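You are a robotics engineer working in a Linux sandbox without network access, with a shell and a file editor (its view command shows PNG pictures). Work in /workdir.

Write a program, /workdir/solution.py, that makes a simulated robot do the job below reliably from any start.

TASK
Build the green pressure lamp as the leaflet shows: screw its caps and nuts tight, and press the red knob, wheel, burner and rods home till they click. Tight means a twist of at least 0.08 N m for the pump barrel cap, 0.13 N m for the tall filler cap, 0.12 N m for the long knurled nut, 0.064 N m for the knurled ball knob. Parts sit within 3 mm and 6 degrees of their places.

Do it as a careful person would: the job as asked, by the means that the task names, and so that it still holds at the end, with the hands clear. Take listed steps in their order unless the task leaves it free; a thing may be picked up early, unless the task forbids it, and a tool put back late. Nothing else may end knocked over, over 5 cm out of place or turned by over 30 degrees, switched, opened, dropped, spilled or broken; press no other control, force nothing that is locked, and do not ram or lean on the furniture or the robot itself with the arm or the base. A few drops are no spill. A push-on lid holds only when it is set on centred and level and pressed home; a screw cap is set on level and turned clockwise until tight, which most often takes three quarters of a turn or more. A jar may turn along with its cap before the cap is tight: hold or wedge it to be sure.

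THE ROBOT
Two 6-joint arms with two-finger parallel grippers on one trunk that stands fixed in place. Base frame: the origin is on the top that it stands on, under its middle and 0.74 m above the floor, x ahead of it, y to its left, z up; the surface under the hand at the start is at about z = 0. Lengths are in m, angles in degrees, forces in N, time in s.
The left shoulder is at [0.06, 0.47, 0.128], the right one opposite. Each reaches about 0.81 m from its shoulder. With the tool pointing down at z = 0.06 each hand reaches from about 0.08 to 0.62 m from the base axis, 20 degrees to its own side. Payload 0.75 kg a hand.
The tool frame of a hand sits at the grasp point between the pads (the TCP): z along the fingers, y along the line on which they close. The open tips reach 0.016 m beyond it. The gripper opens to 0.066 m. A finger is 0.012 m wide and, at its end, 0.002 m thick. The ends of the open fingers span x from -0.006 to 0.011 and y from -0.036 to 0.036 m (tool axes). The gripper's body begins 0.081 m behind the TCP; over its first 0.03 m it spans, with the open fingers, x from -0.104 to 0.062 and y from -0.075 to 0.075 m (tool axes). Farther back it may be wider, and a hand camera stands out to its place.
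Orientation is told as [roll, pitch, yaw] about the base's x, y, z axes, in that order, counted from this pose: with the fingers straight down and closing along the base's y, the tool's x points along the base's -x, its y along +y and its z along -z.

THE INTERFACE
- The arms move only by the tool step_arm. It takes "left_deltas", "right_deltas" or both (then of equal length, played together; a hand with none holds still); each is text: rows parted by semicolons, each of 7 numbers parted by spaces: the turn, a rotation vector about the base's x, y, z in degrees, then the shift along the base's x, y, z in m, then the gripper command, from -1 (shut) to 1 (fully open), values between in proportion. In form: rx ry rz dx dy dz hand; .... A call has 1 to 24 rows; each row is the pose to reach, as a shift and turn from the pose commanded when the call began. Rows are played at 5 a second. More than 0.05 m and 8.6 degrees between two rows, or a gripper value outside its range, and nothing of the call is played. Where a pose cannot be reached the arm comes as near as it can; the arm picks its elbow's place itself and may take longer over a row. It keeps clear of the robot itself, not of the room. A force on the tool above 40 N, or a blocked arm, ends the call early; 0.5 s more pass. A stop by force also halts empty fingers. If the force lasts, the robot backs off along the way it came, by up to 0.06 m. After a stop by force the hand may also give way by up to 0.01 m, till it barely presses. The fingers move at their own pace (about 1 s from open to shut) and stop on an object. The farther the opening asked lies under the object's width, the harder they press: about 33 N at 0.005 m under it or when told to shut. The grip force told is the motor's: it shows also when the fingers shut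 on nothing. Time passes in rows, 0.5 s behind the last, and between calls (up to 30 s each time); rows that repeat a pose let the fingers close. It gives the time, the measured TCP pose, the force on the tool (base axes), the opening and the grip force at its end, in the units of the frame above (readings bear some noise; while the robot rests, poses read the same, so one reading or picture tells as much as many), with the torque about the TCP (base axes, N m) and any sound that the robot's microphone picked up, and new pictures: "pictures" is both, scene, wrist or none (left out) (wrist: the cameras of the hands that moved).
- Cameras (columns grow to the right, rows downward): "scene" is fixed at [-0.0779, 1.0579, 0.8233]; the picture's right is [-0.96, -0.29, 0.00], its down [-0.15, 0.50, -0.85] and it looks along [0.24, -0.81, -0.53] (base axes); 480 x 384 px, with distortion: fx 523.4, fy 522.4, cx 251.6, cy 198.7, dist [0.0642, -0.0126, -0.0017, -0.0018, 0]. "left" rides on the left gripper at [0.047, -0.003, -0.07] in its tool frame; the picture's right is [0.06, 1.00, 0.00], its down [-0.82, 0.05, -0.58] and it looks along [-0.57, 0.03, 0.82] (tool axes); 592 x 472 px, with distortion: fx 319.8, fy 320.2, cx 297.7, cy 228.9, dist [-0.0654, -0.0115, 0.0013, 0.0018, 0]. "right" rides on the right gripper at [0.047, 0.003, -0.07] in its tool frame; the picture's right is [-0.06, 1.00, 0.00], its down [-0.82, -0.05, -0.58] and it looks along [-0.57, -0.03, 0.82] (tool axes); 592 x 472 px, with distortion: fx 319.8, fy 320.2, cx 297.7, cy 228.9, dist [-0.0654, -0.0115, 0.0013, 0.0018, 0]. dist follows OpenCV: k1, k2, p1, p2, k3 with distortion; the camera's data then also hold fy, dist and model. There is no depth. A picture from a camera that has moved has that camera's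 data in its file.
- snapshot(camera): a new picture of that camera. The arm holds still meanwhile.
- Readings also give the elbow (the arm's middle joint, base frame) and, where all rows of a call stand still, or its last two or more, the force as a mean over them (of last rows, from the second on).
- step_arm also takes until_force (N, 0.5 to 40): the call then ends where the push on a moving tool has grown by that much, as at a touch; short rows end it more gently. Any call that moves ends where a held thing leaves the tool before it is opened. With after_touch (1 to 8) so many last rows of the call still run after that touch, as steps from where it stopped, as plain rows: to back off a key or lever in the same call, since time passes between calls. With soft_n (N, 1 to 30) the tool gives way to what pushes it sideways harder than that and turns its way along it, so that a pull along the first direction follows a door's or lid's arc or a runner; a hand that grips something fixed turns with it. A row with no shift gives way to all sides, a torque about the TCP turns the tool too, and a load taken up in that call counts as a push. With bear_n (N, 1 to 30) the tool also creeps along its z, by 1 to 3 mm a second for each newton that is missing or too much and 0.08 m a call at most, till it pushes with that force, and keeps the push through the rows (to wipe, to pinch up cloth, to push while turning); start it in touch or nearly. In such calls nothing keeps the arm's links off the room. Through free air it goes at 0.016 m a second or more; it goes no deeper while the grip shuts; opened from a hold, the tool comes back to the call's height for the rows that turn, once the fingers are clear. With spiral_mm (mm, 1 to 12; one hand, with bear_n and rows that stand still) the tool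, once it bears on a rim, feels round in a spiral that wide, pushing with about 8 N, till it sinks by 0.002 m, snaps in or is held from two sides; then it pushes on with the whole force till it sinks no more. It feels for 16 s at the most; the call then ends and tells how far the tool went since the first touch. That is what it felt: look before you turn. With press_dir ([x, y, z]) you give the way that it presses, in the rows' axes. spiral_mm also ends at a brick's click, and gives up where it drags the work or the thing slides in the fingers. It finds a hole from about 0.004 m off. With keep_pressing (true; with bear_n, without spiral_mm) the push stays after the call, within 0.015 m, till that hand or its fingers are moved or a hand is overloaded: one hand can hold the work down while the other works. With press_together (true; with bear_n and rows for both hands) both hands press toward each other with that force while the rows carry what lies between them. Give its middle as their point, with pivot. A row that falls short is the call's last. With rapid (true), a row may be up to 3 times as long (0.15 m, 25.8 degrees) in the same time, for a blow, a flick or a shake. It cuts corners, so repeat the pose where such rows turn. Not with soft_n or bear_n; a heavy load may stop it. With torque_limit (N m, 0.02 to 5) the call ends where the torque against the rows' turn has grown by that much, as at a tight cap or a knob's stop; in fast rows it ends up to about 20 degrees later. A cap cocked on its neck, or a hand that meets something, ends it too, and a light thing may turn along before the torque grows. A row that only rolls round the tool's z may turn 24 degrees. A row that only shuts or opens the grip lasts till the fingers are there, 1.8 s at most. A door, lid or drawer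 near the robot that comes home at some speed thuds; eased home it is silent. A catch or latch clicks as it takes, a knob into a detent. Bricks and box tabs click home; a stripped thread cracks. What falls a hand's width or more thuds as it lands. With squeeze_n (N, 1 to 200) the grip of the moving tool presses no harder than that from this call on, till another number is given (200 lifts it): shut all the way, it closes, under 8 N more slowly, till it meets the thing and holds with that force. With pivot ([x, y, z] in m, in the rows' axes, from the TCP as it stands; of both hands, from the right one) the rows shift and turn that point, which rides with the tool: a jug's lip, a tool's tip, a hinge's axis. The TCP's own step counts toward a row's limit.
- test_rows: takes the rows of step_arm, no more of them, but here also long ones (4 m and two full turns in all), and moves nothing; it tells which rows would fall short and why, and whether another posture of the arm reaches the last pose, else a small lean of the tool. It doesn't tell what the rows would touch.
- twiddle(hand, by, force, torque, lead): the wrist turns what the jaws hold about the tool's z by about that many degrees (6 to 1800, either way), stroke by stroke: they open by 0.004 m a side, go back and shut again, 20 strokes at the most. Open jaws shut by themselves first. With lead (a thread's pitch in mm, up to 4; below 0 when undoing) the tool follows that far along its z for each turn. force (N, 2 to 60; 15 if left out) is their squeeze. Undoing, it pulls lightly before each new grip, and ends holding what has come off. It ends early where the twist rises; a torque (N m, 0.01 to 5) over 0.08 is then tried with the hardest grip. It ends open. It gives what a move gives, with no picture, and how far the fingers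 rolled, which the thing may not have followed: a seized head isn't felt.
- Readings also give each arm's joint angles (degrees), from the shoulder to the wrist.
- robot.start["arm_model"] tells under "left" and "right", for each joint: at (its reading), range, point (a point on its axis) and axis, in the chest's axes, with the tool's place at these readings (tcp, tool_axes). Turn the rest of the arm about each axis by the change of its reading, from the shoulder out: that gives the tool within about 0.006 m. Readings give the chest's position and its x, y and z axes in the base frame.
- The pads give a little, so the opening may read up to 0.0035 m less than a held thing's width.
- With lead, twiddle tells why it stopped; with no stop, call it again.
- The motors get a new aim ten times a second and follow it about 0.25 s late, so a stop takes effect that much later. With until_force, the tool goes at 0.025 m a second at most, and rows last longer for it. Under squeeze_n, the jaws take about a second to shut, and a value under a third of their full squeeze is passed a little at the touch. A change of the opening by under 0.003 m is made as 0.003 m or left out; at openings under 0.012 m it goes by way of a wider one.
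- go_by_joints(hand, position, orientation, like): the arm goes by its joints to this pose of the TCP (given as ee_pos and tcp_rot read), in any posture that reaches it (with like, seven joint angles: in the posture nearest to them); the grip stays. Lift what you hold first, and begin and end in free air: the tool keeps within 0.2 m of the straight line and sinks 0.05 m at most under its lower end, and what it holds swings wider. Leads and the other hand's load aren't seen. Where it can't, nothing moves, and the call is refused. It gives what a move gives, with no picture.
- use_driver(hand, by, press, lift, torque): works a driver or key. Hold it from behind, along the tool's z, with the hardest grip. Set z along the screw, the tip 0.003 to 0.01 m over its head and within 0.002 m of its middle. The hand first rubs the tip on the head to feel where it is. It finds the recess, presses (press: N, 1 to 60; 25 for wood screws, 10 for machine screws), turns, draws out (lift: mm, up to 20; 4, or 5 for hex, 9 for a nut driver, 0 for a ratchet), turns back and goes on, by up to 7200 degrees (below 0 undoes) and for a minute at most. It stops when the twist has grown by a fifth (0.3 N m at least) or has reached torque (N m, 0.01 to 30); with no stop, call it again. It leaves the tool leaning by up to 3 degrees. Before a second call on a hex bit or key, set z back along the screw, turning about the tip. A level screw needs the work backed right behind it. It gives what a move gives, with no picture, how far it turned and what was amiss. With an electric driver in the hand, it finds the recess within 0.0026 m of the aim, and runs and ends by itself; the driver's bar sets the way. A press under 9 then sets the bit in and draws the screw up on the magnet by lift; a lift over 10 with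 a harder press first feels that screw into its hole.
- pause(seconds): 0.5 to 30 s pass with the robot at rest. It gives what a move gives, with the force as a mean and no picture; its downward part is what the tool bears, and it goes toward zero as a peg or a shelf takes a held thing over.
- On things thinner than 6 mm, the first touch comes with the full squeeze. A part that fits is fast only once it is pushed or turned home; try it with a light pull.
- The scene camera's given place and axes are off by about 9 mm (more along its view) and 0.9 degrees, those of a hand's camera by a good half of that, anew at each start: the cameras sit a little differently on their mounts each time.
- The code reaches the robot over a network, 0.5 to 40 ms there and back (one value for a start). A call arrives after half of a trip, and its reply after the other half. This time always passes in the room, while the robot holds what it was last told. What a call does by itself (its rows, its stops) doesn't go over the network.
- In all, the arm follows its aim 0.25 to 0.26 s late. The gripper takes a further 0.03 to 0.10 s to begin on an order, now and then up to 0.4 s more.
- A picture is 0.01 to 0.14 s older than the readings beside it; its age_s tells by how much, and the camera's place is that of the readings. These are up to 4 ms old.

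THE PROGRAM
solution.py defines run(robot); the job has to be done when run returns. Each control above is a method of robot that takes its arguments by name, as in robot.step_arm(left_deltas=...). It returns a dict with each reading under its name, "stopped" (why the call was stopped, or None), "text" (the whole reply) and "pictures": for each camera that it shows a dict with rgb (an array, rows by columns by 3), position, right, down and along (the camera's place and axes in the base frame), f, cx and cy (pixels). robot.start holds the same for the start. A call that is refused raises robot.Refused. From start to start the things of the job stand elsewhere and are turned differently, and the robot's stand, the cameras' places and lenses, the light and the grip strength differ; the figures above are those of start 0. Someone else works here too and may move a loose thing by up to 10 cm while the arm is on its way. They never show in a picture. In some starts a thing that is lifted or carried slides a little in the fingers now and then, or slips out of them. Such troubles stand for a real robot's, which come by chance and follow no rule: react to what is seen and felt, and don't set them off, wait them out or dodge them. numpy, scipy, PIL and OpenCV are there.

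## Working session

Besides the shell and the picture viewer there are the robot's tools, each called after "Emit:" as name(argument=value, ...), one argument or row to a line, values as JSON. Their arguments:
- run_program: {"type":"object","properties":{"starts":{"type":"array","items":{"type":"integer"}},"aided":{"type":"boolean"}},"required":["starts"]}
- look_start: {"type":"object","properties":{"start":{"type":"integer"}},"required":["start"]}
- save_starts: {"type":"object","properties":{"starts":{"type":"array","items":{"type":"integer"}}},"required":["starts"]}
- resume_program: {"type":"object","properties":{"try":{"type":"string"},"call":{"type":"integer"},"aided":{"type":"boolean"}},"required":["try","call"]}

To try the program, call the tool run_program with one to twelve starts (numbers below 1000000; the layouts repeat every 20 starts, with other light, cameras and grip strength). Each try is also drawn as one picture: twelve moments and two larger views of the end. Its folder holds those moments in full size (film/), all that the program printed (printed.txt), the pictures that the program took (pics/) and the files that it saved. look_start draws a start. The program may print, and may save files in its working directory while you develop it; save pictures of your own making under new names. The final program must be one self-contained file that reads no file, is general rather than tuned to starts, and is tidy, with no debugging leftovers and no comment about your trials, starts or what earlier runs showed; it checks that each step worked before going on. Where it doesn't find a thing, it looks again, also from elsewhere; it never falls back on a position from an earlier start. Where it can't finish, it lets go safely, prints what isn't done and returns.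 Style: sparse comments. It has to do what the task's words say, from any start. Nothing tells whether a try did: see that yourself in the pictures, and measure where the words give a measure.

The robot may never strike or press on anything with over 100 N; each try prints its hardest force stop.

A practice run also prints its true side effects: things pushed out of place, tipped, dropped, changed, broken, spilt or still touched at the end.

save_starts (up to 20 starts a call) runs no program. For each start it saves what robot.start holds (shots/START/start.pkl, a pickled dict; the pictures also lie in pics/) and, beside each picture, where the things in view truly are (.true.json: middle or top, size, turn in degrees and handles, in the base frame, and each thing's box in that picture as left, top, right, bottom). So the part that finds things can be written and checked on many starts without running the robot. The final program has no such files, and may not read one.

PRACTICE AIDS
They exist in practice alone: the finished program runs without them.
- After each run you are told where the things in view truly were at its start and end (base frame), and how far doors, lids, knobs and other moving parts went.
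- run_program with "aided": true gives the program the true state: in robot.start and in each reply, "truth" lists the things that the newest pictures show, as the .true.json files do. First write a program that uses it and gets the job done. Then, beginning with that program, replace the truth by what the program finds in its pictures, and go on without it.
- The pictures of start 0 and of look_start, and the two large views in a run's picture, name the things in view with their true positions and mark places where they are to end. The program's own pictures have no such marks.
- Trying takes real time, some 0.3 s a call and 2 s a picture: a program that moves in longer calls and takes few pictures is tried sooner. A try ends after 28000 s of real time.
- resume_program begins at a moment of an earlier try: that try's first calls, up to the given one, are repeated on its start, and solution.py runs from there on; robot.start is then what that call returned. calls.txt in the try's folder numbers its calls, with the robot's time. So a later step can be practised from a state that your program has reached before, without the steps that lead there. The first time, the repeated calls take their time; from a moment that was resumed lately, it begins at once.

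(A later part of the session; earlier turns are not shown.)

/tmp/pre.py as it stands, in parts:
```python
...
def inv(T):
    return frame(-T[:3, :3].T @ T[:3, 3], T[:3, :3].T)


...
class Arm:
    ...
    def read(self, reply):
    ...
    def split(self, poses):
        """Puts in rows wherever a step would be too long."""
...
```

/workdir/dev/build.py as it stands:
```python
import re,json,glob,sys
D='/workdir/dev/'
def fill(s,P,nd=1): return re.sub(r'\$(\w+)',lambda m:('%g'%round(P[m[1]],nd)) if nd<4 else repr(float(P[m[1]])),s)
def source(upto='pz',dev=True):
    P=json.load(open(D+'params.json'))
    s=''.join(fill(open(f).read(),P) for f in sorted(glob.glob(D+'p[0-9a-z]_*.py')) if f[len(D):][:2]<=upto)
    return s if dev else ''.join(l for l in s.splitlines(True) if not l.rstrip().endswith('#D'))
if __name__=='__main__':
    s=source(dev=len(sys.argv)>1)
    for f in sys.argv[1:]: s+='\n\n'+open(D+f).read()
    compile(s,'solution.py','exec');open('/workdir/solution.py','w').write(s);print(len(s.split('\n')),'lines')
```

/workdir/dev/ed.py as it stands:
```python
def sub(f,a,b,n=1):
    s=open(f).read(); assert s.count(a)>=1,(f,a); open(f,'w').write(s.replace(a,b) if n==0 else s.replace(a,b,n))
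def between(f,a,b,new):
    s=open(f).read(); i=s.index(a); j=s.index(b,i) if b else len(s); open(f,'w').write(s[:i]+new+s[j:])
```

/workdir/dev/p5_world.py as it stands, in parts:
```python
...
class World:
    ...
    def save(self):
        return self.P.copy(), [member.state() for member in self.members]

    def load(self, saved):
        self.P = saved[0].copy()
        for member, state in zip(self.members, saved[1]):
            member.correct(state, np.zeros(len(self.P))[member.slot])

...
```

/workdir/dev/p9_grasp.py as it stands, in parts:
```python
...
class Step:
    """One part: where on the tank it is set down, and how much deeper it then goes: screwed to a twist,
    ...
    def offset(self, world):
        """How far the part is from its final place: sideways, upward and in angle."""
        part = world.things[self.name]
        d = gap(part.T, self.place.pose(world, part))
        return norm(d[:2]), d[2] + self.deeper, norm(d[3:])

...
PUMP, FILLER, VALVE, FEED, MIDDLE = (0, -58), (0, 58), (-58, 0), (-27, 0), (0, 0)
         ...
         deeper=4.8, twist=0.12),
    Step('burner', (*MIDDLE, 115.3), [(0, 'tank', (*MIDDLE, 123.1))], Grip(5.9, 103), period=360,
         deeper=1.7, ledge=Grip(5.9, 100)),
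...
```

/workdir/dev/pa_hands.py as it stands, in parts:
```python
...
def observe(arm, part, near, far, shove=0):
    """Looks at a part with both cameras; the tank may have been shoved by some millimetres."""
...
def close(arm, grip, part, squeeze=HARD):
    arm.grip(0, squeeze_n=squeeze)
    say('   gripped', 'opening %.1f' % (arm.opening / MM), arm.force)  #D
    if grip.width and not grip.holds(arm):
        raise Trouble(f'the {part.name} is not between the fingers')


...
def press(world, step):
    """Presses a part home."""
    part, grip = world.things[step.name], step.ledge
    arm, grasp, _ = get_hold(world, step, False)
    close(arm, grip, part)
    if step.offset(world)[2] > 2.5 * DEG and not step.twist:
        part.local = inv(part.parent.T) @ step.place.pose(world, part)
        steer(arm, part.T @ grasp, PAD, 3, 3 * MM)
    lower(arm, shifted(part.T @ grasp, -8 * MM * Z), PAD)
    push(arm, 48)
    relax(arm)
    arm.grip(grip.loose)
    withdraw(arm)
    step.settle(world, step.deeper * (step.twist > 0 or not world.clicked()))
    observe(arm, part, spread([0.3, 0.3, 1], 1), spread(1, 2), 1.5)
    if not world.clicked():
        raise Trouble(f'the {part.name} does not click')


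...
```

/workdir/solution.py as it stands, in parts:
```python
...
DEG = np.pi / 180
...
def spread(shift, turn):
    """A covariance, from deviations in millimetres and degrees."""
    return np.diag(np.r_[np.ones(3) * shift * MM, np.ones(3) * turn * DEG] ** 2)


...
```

View /tmp/n.png

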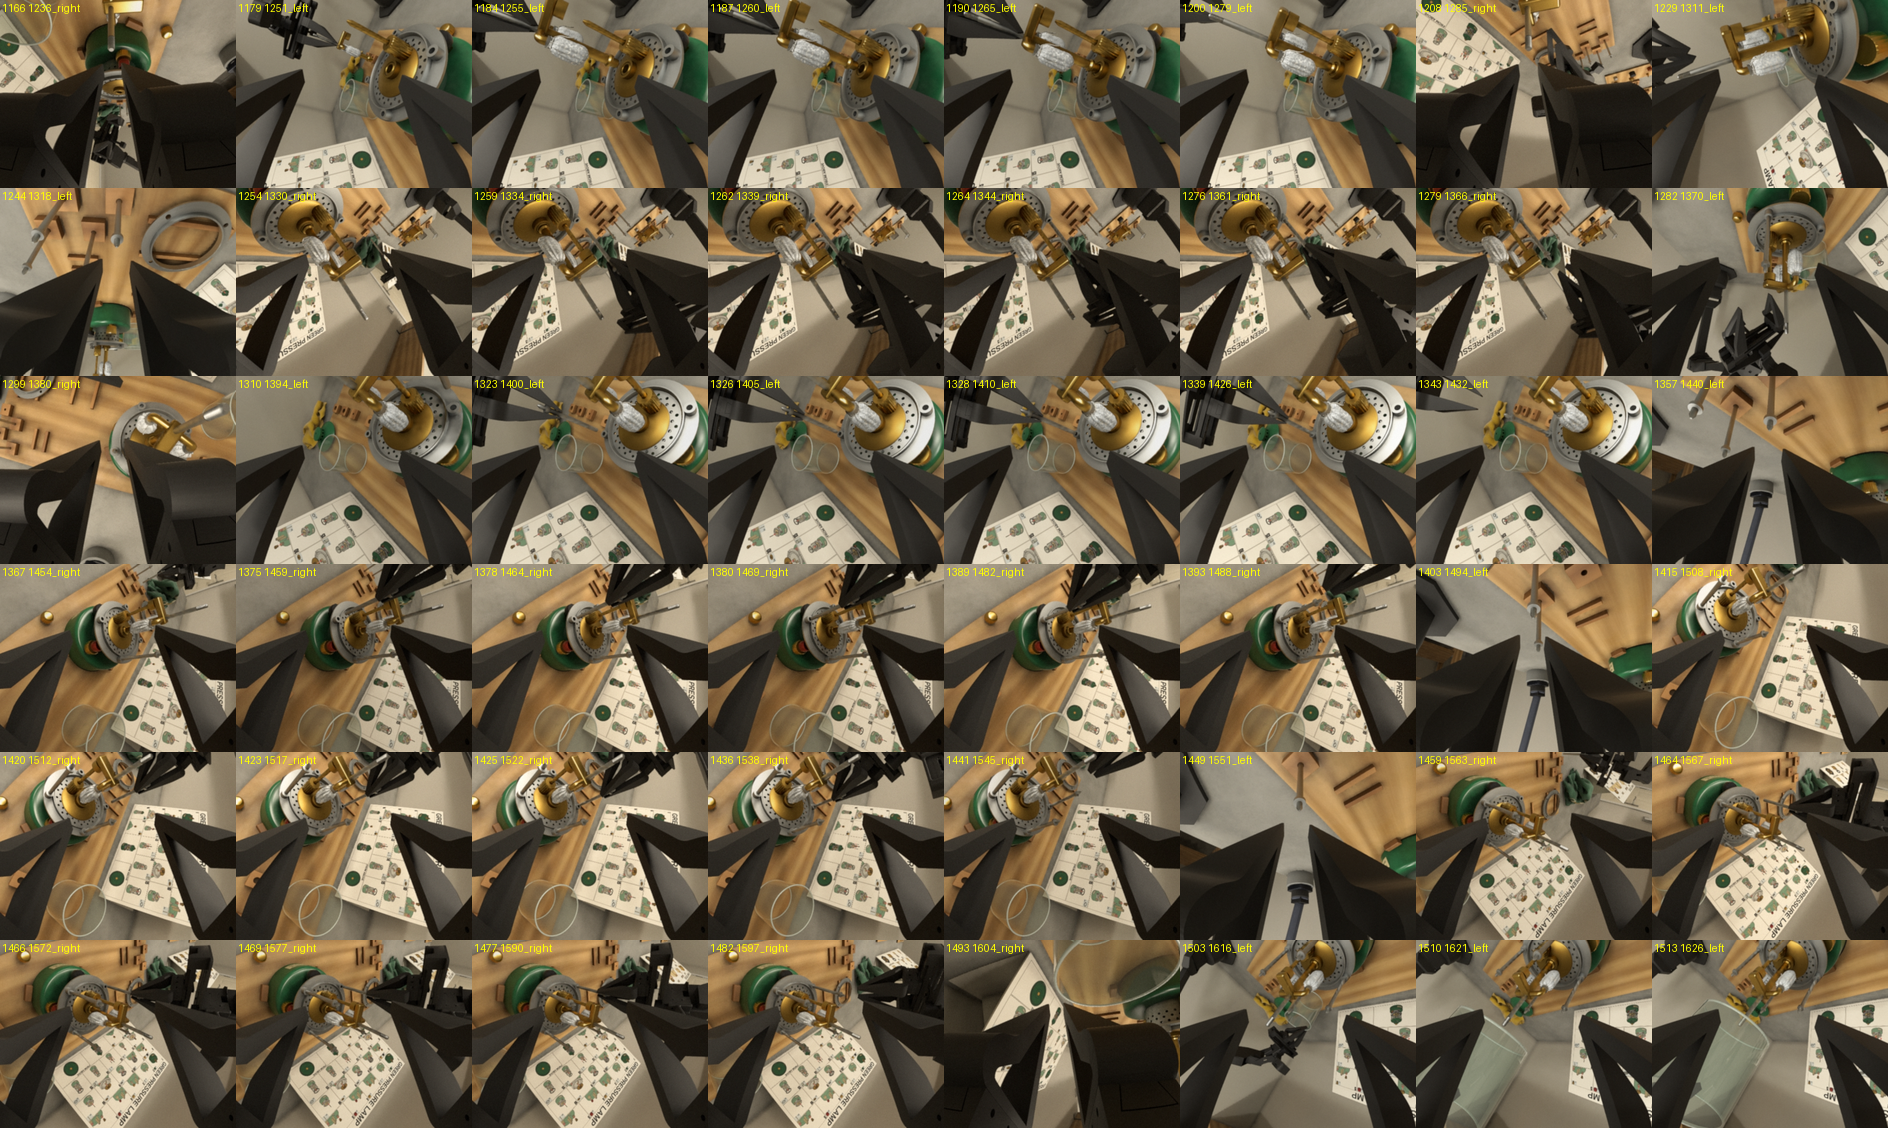

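```bash
cd /workdir/runs/025_start181; ls pics/*.png | sed 's/.*\///' | sort -n | awk -F_ '$1>=1274 && $1<=1316' | tr '\n' ' '; python - <<'E'
from PIL import Image, ImageDraw
N=[('1279_left',(150,0,450,240)),('1311_left',(80,30,380,270)),('1370_left',(170,60,470,300)),('1330_right',(130,60,430,300)),('1380_right',(260,60,560,300)),('1563_right',(180,50,480,290))]
sheet=Image.new('RGB',(3*660,2*528))
for i,(n,b) in enumerate(N):
    im=Image.open(f'pics/{n}.png').crop(b).resize((660,528),Image.LANCZOS); ImageDraw.Draw(im).text((2,2),n,fill='yellow'); sheet.paste(im,((i%3)*660,(i//3)*528))
sheet.save('/tmp/n.png')
E
awk '$2>1195 && $2<1235 {printf "%s:%s:%s ", $1,$2,$4}' calls.txt
```

```text
1279_left.png 1280_right.png 1285_right.png 1287_right.png 1311_left.png 1312_right.png 1215:1195.1:step_arm 1216:1195.9:step_arm 1217:1196.6:step_arm 1218:1197.3:step_arm 1219:1198.0:step_arm 1220:1198.9:step_arm 1221:1200.9:step_arm 1222:1200.9:snapshot 1223:1200.9:snapshot 1224:1205.1:step_arm 1225:1205.8:go_by_joints 1226:1207.5:step_arm 1227:1208.2:go_by_joints 1228:1208.2:snapshot 1229:1210.0:step_arm 1230:1210.0:snapshot 1231:1211.1:step_arm 1232:1211.8:step_arm 1233:1212.5:step_arm 1234:1213.4:step_arm 1235:1214.1:step_arm 1236:1214.9:step_arm 1237:1215.6:step_arm 1238:1216.3:step_arm 1239:1217.0:step_arm 1240:1217.9:step_arm 1241:1218.7:step_arm 1242:1219.4:step_arm 1243:1220.2:step_arm 1244:1220.9:step_arm 1245:1221.6:step_arm 1246:1222.3:step_arm 1247:1223.1:step_arm 1248:1223.8:step_arm 1249:1224.5:step_arm 1250:1225.5:step_arm 1251:1227.3:step_arm 1252:1229.0:step_arm 1253:1229.1:snapshot 1254:1229.1:snapshot 
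```

View /tmp/n.png

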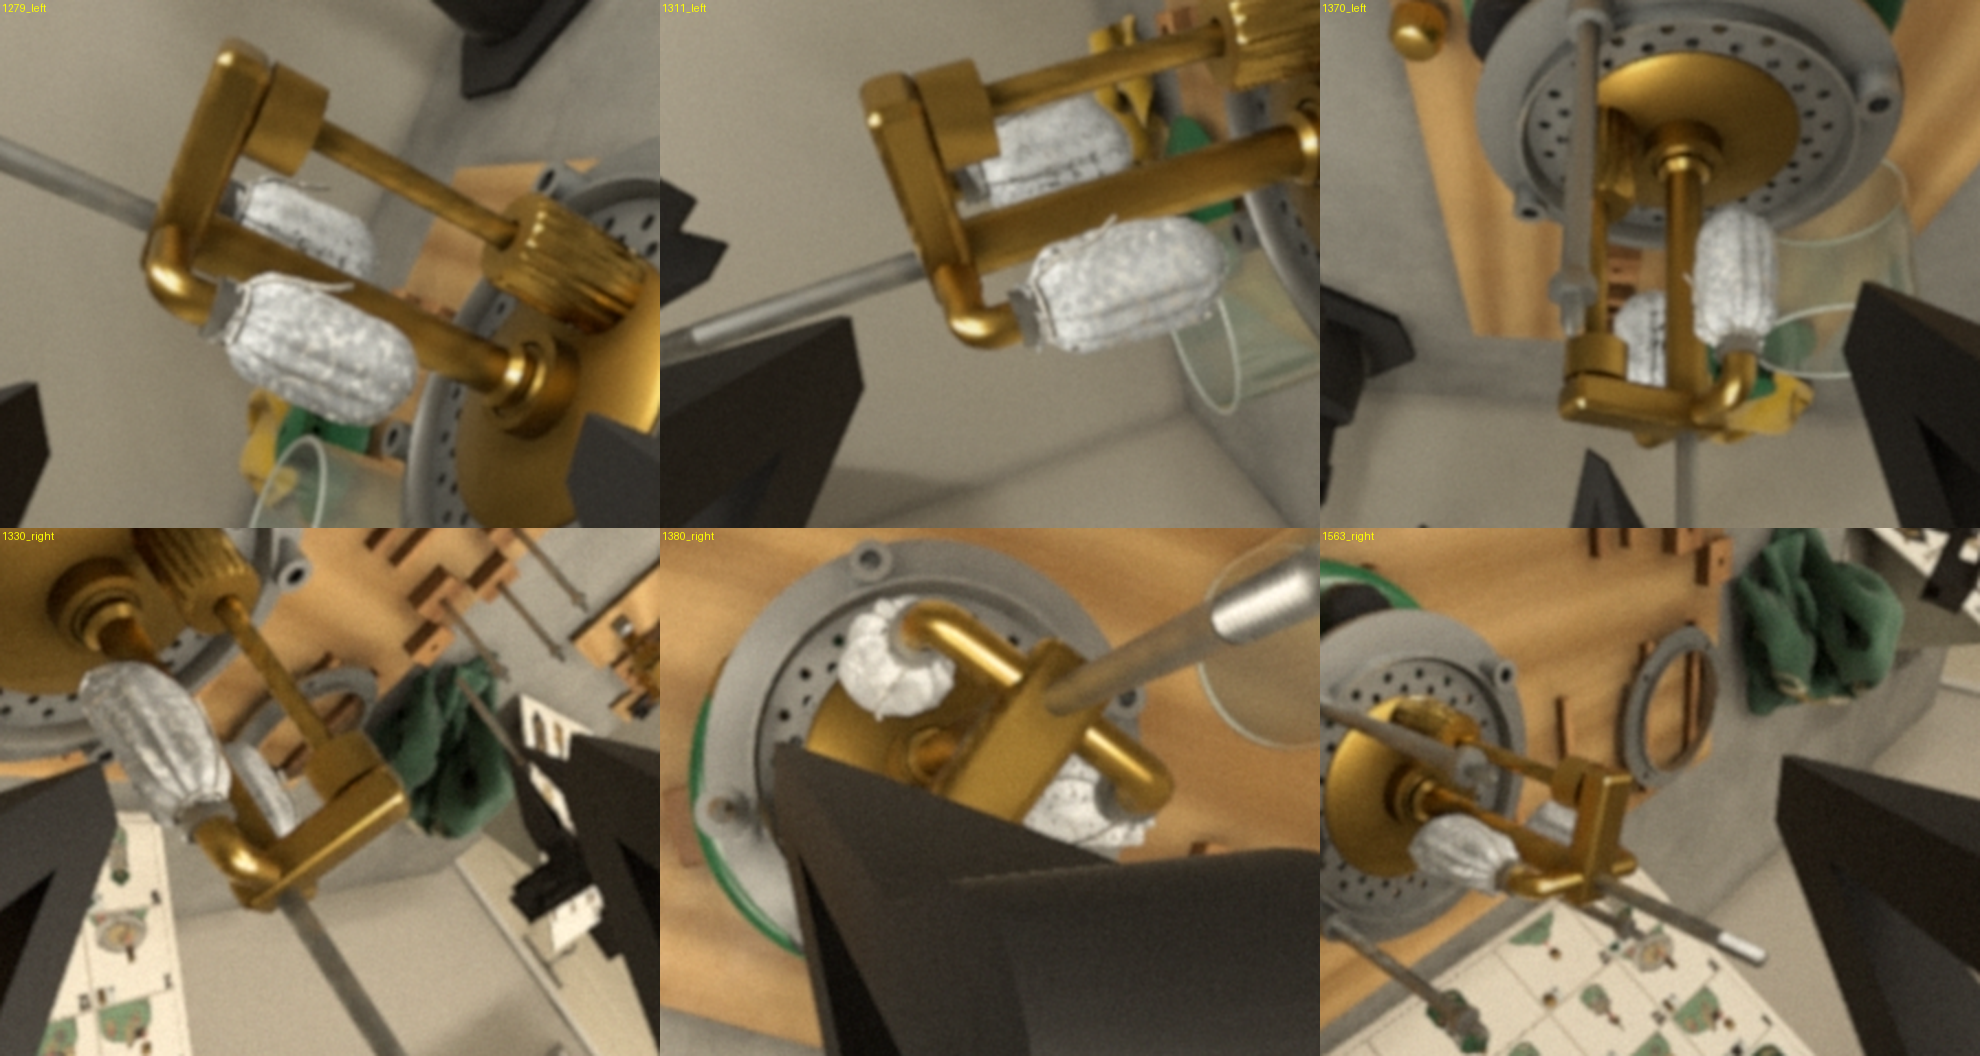

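```bash
cd /workdir/dev; for s in 140 144 145 152 153 157; do echo "== $s"; awk '/STEP burner/{p=1} /RESULT burner/{p=0} p' ../runs/021_start$s/out.txt | grep -A40 " hold " | grep -E "hold|at grasp|gripped|press|creep" | tail -n 13 | cut -c1-150; done 2>/dev/null | head -90
python - <<'E'
import pickle,glob,numpy as np
from scipy.spatial.transform import Rotation as R
for d in sorted(glob.glob('/workdir/runs/021_start*')):
    L=open(d+'/out.txt').read().split('\n')
    i0=[i for i,l in enumerate(L) if ' STEP burner' in l][0]; i1=[i for i,l in enumerate(L) if ' RESULT burner' in l][0]
    H=[l for l in L[i0:i1] if ' hold ' in l]
    if not H: continue
    side=min(H[-2:],key=lambda l:float(l.split()[4])).split()[2]
    g=[l for l in L[i0:i1] if 'gripped' in l][-1]; n0=int(g.split('/')[0]); n1=int(L[i1].split('/')[0])
    f=open(d+'/log.pkl','rb'); n=0; out=[]
    while n<n1:
        name,k,r=pickle.load(f)
        if name in('fit','start') or not isinstance(r,dict): continue
        n+=1
        if n>=n0-1:
            M=R.from_euler('xyz',r[side+'_tcp_rot'],degrees=True)
            if not out: M0=M
            out.append('%.1f%s'%(np.degrees((M*M0.inv()).as_rotvec()[2]),'!' if 'heard' in r['text'] else ''))
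    print(d[-3:],side,' '.join(out))
E
```

```text
== 140
1269/1258      creep [-0.93  0.6  -0.27  0.25 -0.02  0.23] [ 0.    0.    0.09  0.35 -0.08 -0.3 ] [-1. -1.  1.  1. -1. -1.] [3.5 4.8 1.3]
1270/1259    at grasp (0.2 -0.9 0.9|0.0 -0.0 0.3)
1271/1260    gripped opening 4.9 [4.7 8.3 3.9]
1271/1260      creep [-0.84 -0.01 -2.5  -0.06 -0.15  0.29] [ 0.    0.    0.45  0.24 -0.27 -0.45] [-1. -1.  1.  1. -1. -1.] [4.7 8.3 3.9]
1272/1261      creep [-0.77  0.27 -2.5  -0.21 -0.04  0.35] [ 0.    0.    0.48  0.28 -0.38 -0.49] [-1. -1.  1.  1. -1. -1.] [4.5 6.9 5.1]
1273/1262      creep [ 0.29  0.65 -2.5  -0.62  0.36 -0.27] [ 0.    0.    0.54  0.11 -0.71  0.  ] [-1. -1.  1.  1. -1. -1.] [4.4 6.6 4.4]
1274/1262      creep [ 0.4   0.6  -2.5  -0.68  0.35 -0.43] [ 0.    0.    0.54  0.08 -0.72  0.  ] [-1. -1.  1.  1. -1. -1.] [3.5 5.2 6.6]
1275/1263      creep [-0.11  0.04 -2.5  -1.33  0.61  0.02] [ 0.    0.    0.46  0.08 -0.41  0.  ] [-1. -1.  1.  1. -1. -1.] [4.8 6.3 8.5]
1276/1264      creep [-0.04 -0.09 -2.5  -1.56  0.65  0.12] [ 0.    0.    0.45  0.03 -0.38  0.  ] [-1. -1.  1.  1. -1. -1.] [3.4 5.4 6.8]
1278/1265      press 6 [-0.06 -0.23 -0.12] [ 4.   7.  15.9] [-0.1   0.48  0.57 -0.56  0.49 -0.23] []
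1279/1266      press 9 [-0.27 -0.8  -0.45] [ 0.4  1.8 13.7] [-0.05  0.75  0.91 -1.11  0.58  0.01] []
1280/1267      press 12 [-0.96 -2.21 -1.13] [ 1.4  4.8 19.5] [-0.22  1.09  1.19 -1.    0.63 -0.2 ] []
1281/1268      press 15 [-1.02 -2.48 -1.58] [ 7.1 13.1 24.4] [-0.13  1.37  1.38 -1.66  1.38 -0.13] ['snap']
== 144
1272/1250      creep [ 0.75  0.32 -0.01  0.04  0.12  0.36] [ 0.    0.    0.04 -0.1  -0.24  0.  ] [ 1. -1.  1. -1. -1.  1.] [5.8 6.  3.2]
1273/1251      creep [ 0.75  0.32 -0.01  0.04  0.12  0.36] [ 0.    0.    0.04 -0.1  -0.24  0.  ] [ 1. -1.  1. -1. -1.  1.] [3.5 4.2 1.4]
1274/1252    at grasp (0.3 0.4 1.5|0.3 -0.3 0.3)
1275/1252    gripped opening 4.8 [3.9 4.7 0.9]
1275/1252      creep [ 0.26 -0.43 -2.5  -0.2   0.27  0.36] [ 0.    0.    0.44 -0.12 -0.34  0.  ] [ 1. -1.  1. -1. -1.  1.] [3.9 4.7 0.9]
1276/1253      creep [ 0.04 -0.24 -2.5  -0.14  0.36  0.38] [ 0.    0.    0.45 -0.04 -0.35  0.  ] [ 1. -1.  1. -1. -1.  1.] [1.2 3.6 1.6]
1277/1254      creep [-0.27 -0.25 -2.5  -0.18  0.5   0.39] [ 0.01  0.    0.44  0.   -0.28  0.  ] [ 1. -1.  1. -1. -1.  1.] [4.1 5.7 5.2]
1278/1255      creep [-0.1   0.14 -2.5  -0.57  0.81  0.45] [ 0.03  0.    0.46  0.   -0.42  0.  ] [ 1. -1.  1. -1. -1.  1.] [5.1 5.7 6.5]
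1279/1255      creep [-0.2  -0.02 -2.5  -0.73  0.93  0.45] [ 0.02  0.    0.45  0.   -0.36  0.  ] [ 1. -1.  1. -1. -1.  1.] [5.1 5.9 8.6]
1281/1257      press 6 [-0.43 -0.11 -0.43] [ 4.1  5.8 15.8] [-0.11  0.29  0.83 -0.17  0.15  0.04] []
1282/1258      press 9 [-0.74 -0.55 -0.51] [ 3.3  4.2 16.9] [-0.09  0.69  0.97 -0.25  0.49  0.14] []
1283/1258      press 12 [-1.41 -1.85 -1.2 ] [ 3.3  4.6 19.1] [-0.06  1.02  1.12 -0.37  0.6   0.15] []
1284/1259      press 15 [-1.68 -1.92 -1.56] [ 7.7 12.5 25.2] [-0.12  1.21  1.5  -0.48  1.02  0.17] ['snap']
== 145
1288/1246      creep [ 0.09  0.32 -2.5   0.09  0.29  0.34] [ 0.01  0.    0.49  0.   -0.57  0.  ] [ 1. -1.  1. -1. -1.  1.] [3.8 7.9 2.7]
1289/1247      creep [-0.22 -0.03 -2.5  -0.03  0.43  0.34] [ 0.02  0.    0.45  0.   -0.39  0.  ] [ 1. -1.  1. -1. -1.  1.] [3.  6.5 3.3]
1290/1248      creep [-0.39 -0.48 -2.27 -0.17  0.5   0.33] [ 0.01  0.    0.36  0.   -0.16  0.  ] [ 1. -1.  1. -1. -1.  1.] [4.5 6.7 2.9]
1291/1248      creep [-0.1   0.13  0.   -0.03  0.42  0.33] None [ 1. -1.  1. -1. -1.  1.] [1.8 4.4 0. ]
1291/1248    at grasp (0.9 -0.1 1.4|0.5 -0.2 0.1)
1292/1250    gripped opening 4.8 [3.5 7.5 2. ]
1292/1250      creep [ 0.8   0.43 -2.5  -0.15  0.14  0.37] [ 0.    0.    0.54 -0.15 -0.77  0.  ] [ 1. -1.  1. -1. -1.  1.] [3.5 7.5 2. ]
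1293/1250      creep [ 0.81  0.7  -2.5  -0.28  0.42  0.42] [ 0.    0.    0.57 -0.11 -0.87  0.  ] [ 1. -1.  1. -1. -1.  1.] [3.8 6.4 6.4]
1294/1251      creep [ 0.19 -0.31 -2.5  -0.51  0.76  0.37] [ 0.    0.    0.45 -0.09 -0.38  0.  ] [ 1. -1.  1. -1. -1.  1.] [2.1 4.6 7.2]
1295/1252      creep [ 0.3  -0.11 -2.5  -0.91  0.95  0.39] [ 0.    0.    0.47 -0.09 -0.47  0.  ] [ 1. -1.  1. -1. -1.  1.] [1.9 6.  7.8]
1297/1253      press 6 [-0.17 -0.   -0.1 ] [ 2.3  4.6 16.5] [-0.18  0.4   0.52  0.38  0.54 -0.4 ] []
1298/1254      press 9 [-0.29 -0.22 -0.12] [ 0.7  0.7 14.9] [-0.16  0.72  0.79  0.4   0.84 -0.44] []
1299/1255      press 12 [-0.69 -0.94 -0.89] [ 3.4  5.  14.4] [-0.08  1.01  1.02  0.21  1.04 -0.39] ['snap']
== 152
1312/1284      creep [-0.4  -0.25 -2.5  -0.2  -0.14 -0.36] [ 0.    0.    0.44  0.08 -0.27  0.  ] [-1. -1.  1.  1. -1. -1.] [4.1 8.1 3.5]
1313/1285      creep [-0.1   0.43 -2.19 -0.05 -0.23 -0.33] [ 0.    0.    0.45  0.14 -0.5   0.  ] [-1. -1.  1.  1. -1. -1.] [5.2 8.1 5.3]
1314/1286      creep [-0.29  0.14 -1.07 -0.13 -0.2  -0.27] [ 0.    0.    0.21  0.11 -0.18  0.  ] [-1. -1.  1.  1. -1. -1.] [5.3 8.1 4. ]
1315/1286      creep [ 0.04  0.15  0.   -0.41 -0.27  0.06] None [-1. -1.  1.  1. -1. -1.] [5.9 8.6 6. ]
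1315/1286    at grasp (1.0 -0.0 1.4|-0.2 -0.4 0.2)
1316/1287    gripped opening 4.8 [1.4 2.  0.1]
1316/1287      creep [ 0.2   0.84 -2.5  -0.39 -0.47  0.08] [ 0.    0.    0.54  0.17 -0.74 -0.44] [-1. -1.  1.  1. -1. -1.] [1.4 2.  0.1]
1317/1288      creep [-0.13  0.46 -2.5  -0.47 -0.36  0.12] [ 0.    0.    0.51  0.17 -0.56 -0.42] [-1. -1.  1.  1. -1. -1.] [4.1 5.2 2.7]
1318/1289      creep [ 0.11 -0.13 -2.5  -0.78 -0.11 -0.25] [ 0.    0.    0.46  0.   -0.41  0.  ] [-1. -1.  1.  1. -1. -1.] [5.  6.5 6.9]
1319/1289      creep [ 0.16  0.01 -2.5  -1.18  0.03 -0.18] [ 0.    0.    0.46  0.   -0.45  0.  ] [-1. -1.  1.  1. -1. -1.] [4.6 5.6 8.6]
1321/1291      press 6 [-0.03 -0.4  -0.22] [ 1.3  2.2 13.3] [-0.05  0.64  0.49 -0.75  0.43 -0.19] []
1322/1292      press 9 [ 0.08 -0.57 -0.5 ] [ 4.   5.  19.2] [-0.07  0.92  0.76 -1.31  0.77 -0.07] []
1323/1292      press 12 [-0.13 -1.78 -1.26] [ 1.   7.4 19. ] [-0.17  1.25  1.02 -1.48  0.77 -0.29] ['snap']
== 153
1283/1250      creep [-0.36  0.74 -2.5  -0.21  0.29  0.46] [ 0.07  0.    0.5   0.   -0.59  0.  ] [ 1. -1.  1. -1. -1.  1.] [5.9 7.9 3.9]
1284/1251      creep [ 0.15  0.41 -2.5  -0.23  0.3   0.47] [ 0.    0.    0.51  0.   -0.6   0.  ] [ 1. -1.  1. -1. -1.  1.] [5.5 8.3 4.1]
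1285/1252      creep [ 0.16 -0.22 -0.17 -0.34  0.44  0.25] None [ 1. -1.  1. -1. -1.  1.] [4.3 8.5 3.5]
1285/1252    at grasp (0.5 0.3 0.9|0.3 -0.5 0.1)
1286/1253    gripped opening 4.9 [ 2.   2.  -0.4]
1286/1253      creep [ 0.92  0.05 -2.5  -0.26  0.35  0.18] [ 0.    0.    0.52 -0.24 -0.66  0.  ] [ 1. -1.  1. -1. -1.  1.] [ 2.   2.  -0.4]
1287/1254      creep [ 0.44 -0.35 -2.5  -0.4   0.5   0.2 ] [ 0.    0.    0.46 -0.18 -0.41  0.  ] [ 1. -1.  1. -1. -1.  1.] [5.  7.5 4. ]
1288/1254      creep [-0.07 -0.63 -2.5  -0.73  0.77  0.19] [ 0.    0.    0.4  -0.09 -0.19  0.  ] [ 1. -1.  1. -1. -1.  1.] [4.3 7.7 4.8]
1289/1255      creep [-0.14 -0.13 -2.5  -0.83  0.92  0.26] [ 0.    0.    0.44  0.   -0.35  0.  ] [ 1. -1.  1. -1. -1.  1.] [3.8 7.5 7.1]
1290/1256      creep [-0.03  0.04 -2.5  -1.1   1.17  0.31] [ 0.    0.    0.46  0.   -0.43  0.  ] [ 1. -1.  1. -1. -1.  1.] [4.2 7.  7.8]
1292/1257      press 6 [-0.56 -0.52 -0.42] [ 0.4  0.2 10.9] [ 0.06  0.67  0.29  0.07  0.87 -0.21] []
1293/1258      press 9 [-0.97 -1.08 -0.45] [ 2.7  4.3 17. ] [ 0.03  0.98  0.65  0.24  1.15 -0.28] []
1294/1259      press 12 [-2.04 -2.2  -1.35] [ 4.4  5.5 18. ] [ 0.01  1.32  0.81  0.29  1.34 -0.29] ['snap']
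== 157
1397/1406      creep [ 0.21 -0.32 -2.5  -0.5   0.15 -0.15] [-0.03  0.    0.44  0.   -0.36  0.  ] [-1. -1.  1.  1. -1. -1.] [4.6 7.4 3.5]
1398/1407      creep [-0.2   0.13 -0.2  -0.54  0.14 -0.1 ] None [-1. -1.  1.  1. -1. -1.] [4.5 7.7 3.4]
1398/1407    at grasp (0.6 -0.2 0.8|-0.1 -0.6 -0.1)
1399/1408    gripped opening 4.8 [4.  8.  2.3]
1399/1408      creep [-0.3   0.23 -2.5  -0.64  0.17 -0.16] [ 0.    0.    0.48  0.15 -0.46  0.  ] [-1. -1.  1.  1. -1. -1.] [4.  8.  2.3]
1400/1408      creep [ 0.22  1.03 -2.5  -0.94  0.33 -0.1 ] [ 0.    0.    0.57  0.17 -0.85  0.  ] [-1. -1.  1.  1. -1. -1.] [5.1 8.1 6.1]
1401/1409      creep [ 0.28  0.9  -2.5  -1.18  0.39 -0.03] [ 0.    0.    0.56  0.14 -0.81  0.  ] [-1. -1.  1.  1. -1. -1.] [5.1 8.3 7.1]
1402/1410      creep [ 0.19  0.68 -2.5  -1.84  0.38  0.38] [ 0.    0.    0.53  0.13 -0.71 -0.49] [-1. -1.  1.  1. -1. -1.] [3.2 6.4 7.7]
1403/1410      creep [ 0.2   0.21 -2.5  -2.2   0.66  0.28] [ 0.    0.    0.49  0.03 -0.54 -0.3 ] [-1. -1.  1.  1. -1. -1.] [3.9 5.4 8.6]
1405/1412      press 6 [-0.43  0.06 -0.04] [ 4.1  4.1 17. ] [-0.07  0.46  0.73 -0.14  0.33 -0.02] []
1406/1413      press 9 [-0.4  -0.16 -0.09] [ 1.8  2.1 15.1] [-0.04  0.71  1.13 -0.28  0.51 -0.26] []
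1407/1414      press 12 [-1.49 -1.1  -0.56] [ 4.7  7.4 19.1] [-0.14  1.16  1.18 -0.36  0.8  -0.21] []
1408/1414      press 15 [-2.54 -2.4  -1.35] [ 6.7 11.2 23.7] [-0.15  1.52  1.33 -0.43  1.19 -0.33] ['snap']Traceback (most recent call last):
  File "<stdin>", line 16, in <module>
KeyError: 'right_tcp_rot'
```

```bash
cd /workdir/dev; mkdir -p bak22; cp p*.py params.json bak22/; cp ../solution.py bak22/solution_025.py; cat > /tmp/v.py <<'E'
from ed import *
sub('p9_grasp.py',"Step('burner', (*MIDDLE, 115.3), ","Step('burner', (*MIDDLE, 115.3, 1.5), ")
sub('pa_hands.py',"""    close(arm, grip, part)
    if step.offset(world)[2] > 2.5 * DEG""","""    close(arm, grip, part)
    # A round stem may roll as the fingers close on it.
    if step.place.period and observe(arm, part, spread(0.2, [0.3, 0.3, 1.5]), spread(1, [1, 1, 4])):
        grasp = inv(part.T) @ arm.T
    if step.offset(world)[2] > 2.5 * DEG""")
E
PYTHONPATH=. python /tmp/v.py; python build.py; diff bak22/solution_025.py ../solution.py; grep -n "^def spot" -A4 ../solution.py; grep -n "^def spread" -A4 ../solution.py; grep -n "^def track" -A28 ../solution.py; cd ..; OMP_NUM_THREADS=1 python -c "
import solution as s, numpy as np
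b=[x for x in s.STEPS if x.name=='burner'][0]; print(np.round(b.place.local,4), s.spread(0.2,[0.3,0.3,1.5]).shape, [(x.name,x.place.period) for x in s.STEPS if x.ledge])"; rm -rf __pycache__
```

```text
2352 lines
1662c1662
<     Step('burner', (*MIDDLE, 115.3), [(0, 'tank', (*MIDDLE, 123.1))], Grip(5.9, 103), period=360,
---
>     Step('burner', (*MIDDLE, 115.3, 1.5), [(0, 'tank', (*MIDDLE, 123.1))], Grip(5.9, 103), period=360,
2095a2096,2098
>     # A round stem may roll as the fingers close on it.
>     if step.place.period and observe(arm, part, spread(0.2, [0.3, 0.3, 1.5]), spread(1, [1, 1, 4])):
>         grasp = inv(part.T) @ arm.T
42:def spot(x, y, z, yaw=0.0):
43-    """A level pose, from millimetres and degrees."""
44-    return frame(np.array([x, y, z]) * MM, rot(Z * yaw * DEG))
45-
46-
99:def spread(shift, turn):
100-    """A covariance, from deviations in millimetres and degrees."""
101-    return np.diag(np.r_[np.ones(3) * shift * MM, np.ones(3) * turn * DEG] ** 2)
102-
103-
1119:def track(views, part, near, far):
1120-    """Fits one part to pictures. It is taken to have moved far only where that explains them clearly better.
1121-    Returns whether it was seen."""
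1122-    world, need = views[0].arm.world, enough(part)
1123-    before = world.save()
1124-    best, most = before, max(need - 0.15, 0.26)
1125-    for cov, handicap in ((near, 0.0), (0.2 * far, 0.08), (far, 0.13)):
1126-        world.load(before)
1127-        world.blur(part, cov)
1128-        share = world.fit(views, world.stack(part)) - handicap
1129-        if share > most:
1130-            best, most = world.save(), share
1131-        if most > need + 0.15:
1132-            break
1133-    world.load(best)
1134-    return best is not before
1135-
1136-
1137-def spin(views, part, limit):
1138-    """Turns a part about its axis, with all that stands on it, to where it clearly best matches the pictures.
1139-    Gives the angle."""
1140-    world, start, scores = views[0].arm.world, part.local, {}
1141-    for angle in range(-limit, limit + 1, 2):
1142-        part.local, hits = start @ spot(0, 0, 0, angle), []
1143-        for view in views:
1144-            edges = Edges(view, world.stack(part), [*world.things.values(), *view.hands], 4.0)
1145-            turning = np.abs((np.cross(part.T[:3, 2], edges.P - part.T[:3, 3]) * edges.push).sum(1)) > 0.15 / DEG
1146-            if turning.any():
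1147-                offsets, merit = crossings(view, edges, 4)
[[ 0.9997 -0.0262  0.      0.    ]
 [ 0.0262  0.9997  0.      0.    ]
 [ 0.      0.      1.      0.1153]
 [ 0.      0.      0.      1.    ]] (6, 6) [('knob', 0), ('wheel', 0), ('burner', 360), ('rod 1', 0), ('rod 2', 0), ('rod 3', 0), ('rod 4', 0), ('ball', 0)]
```

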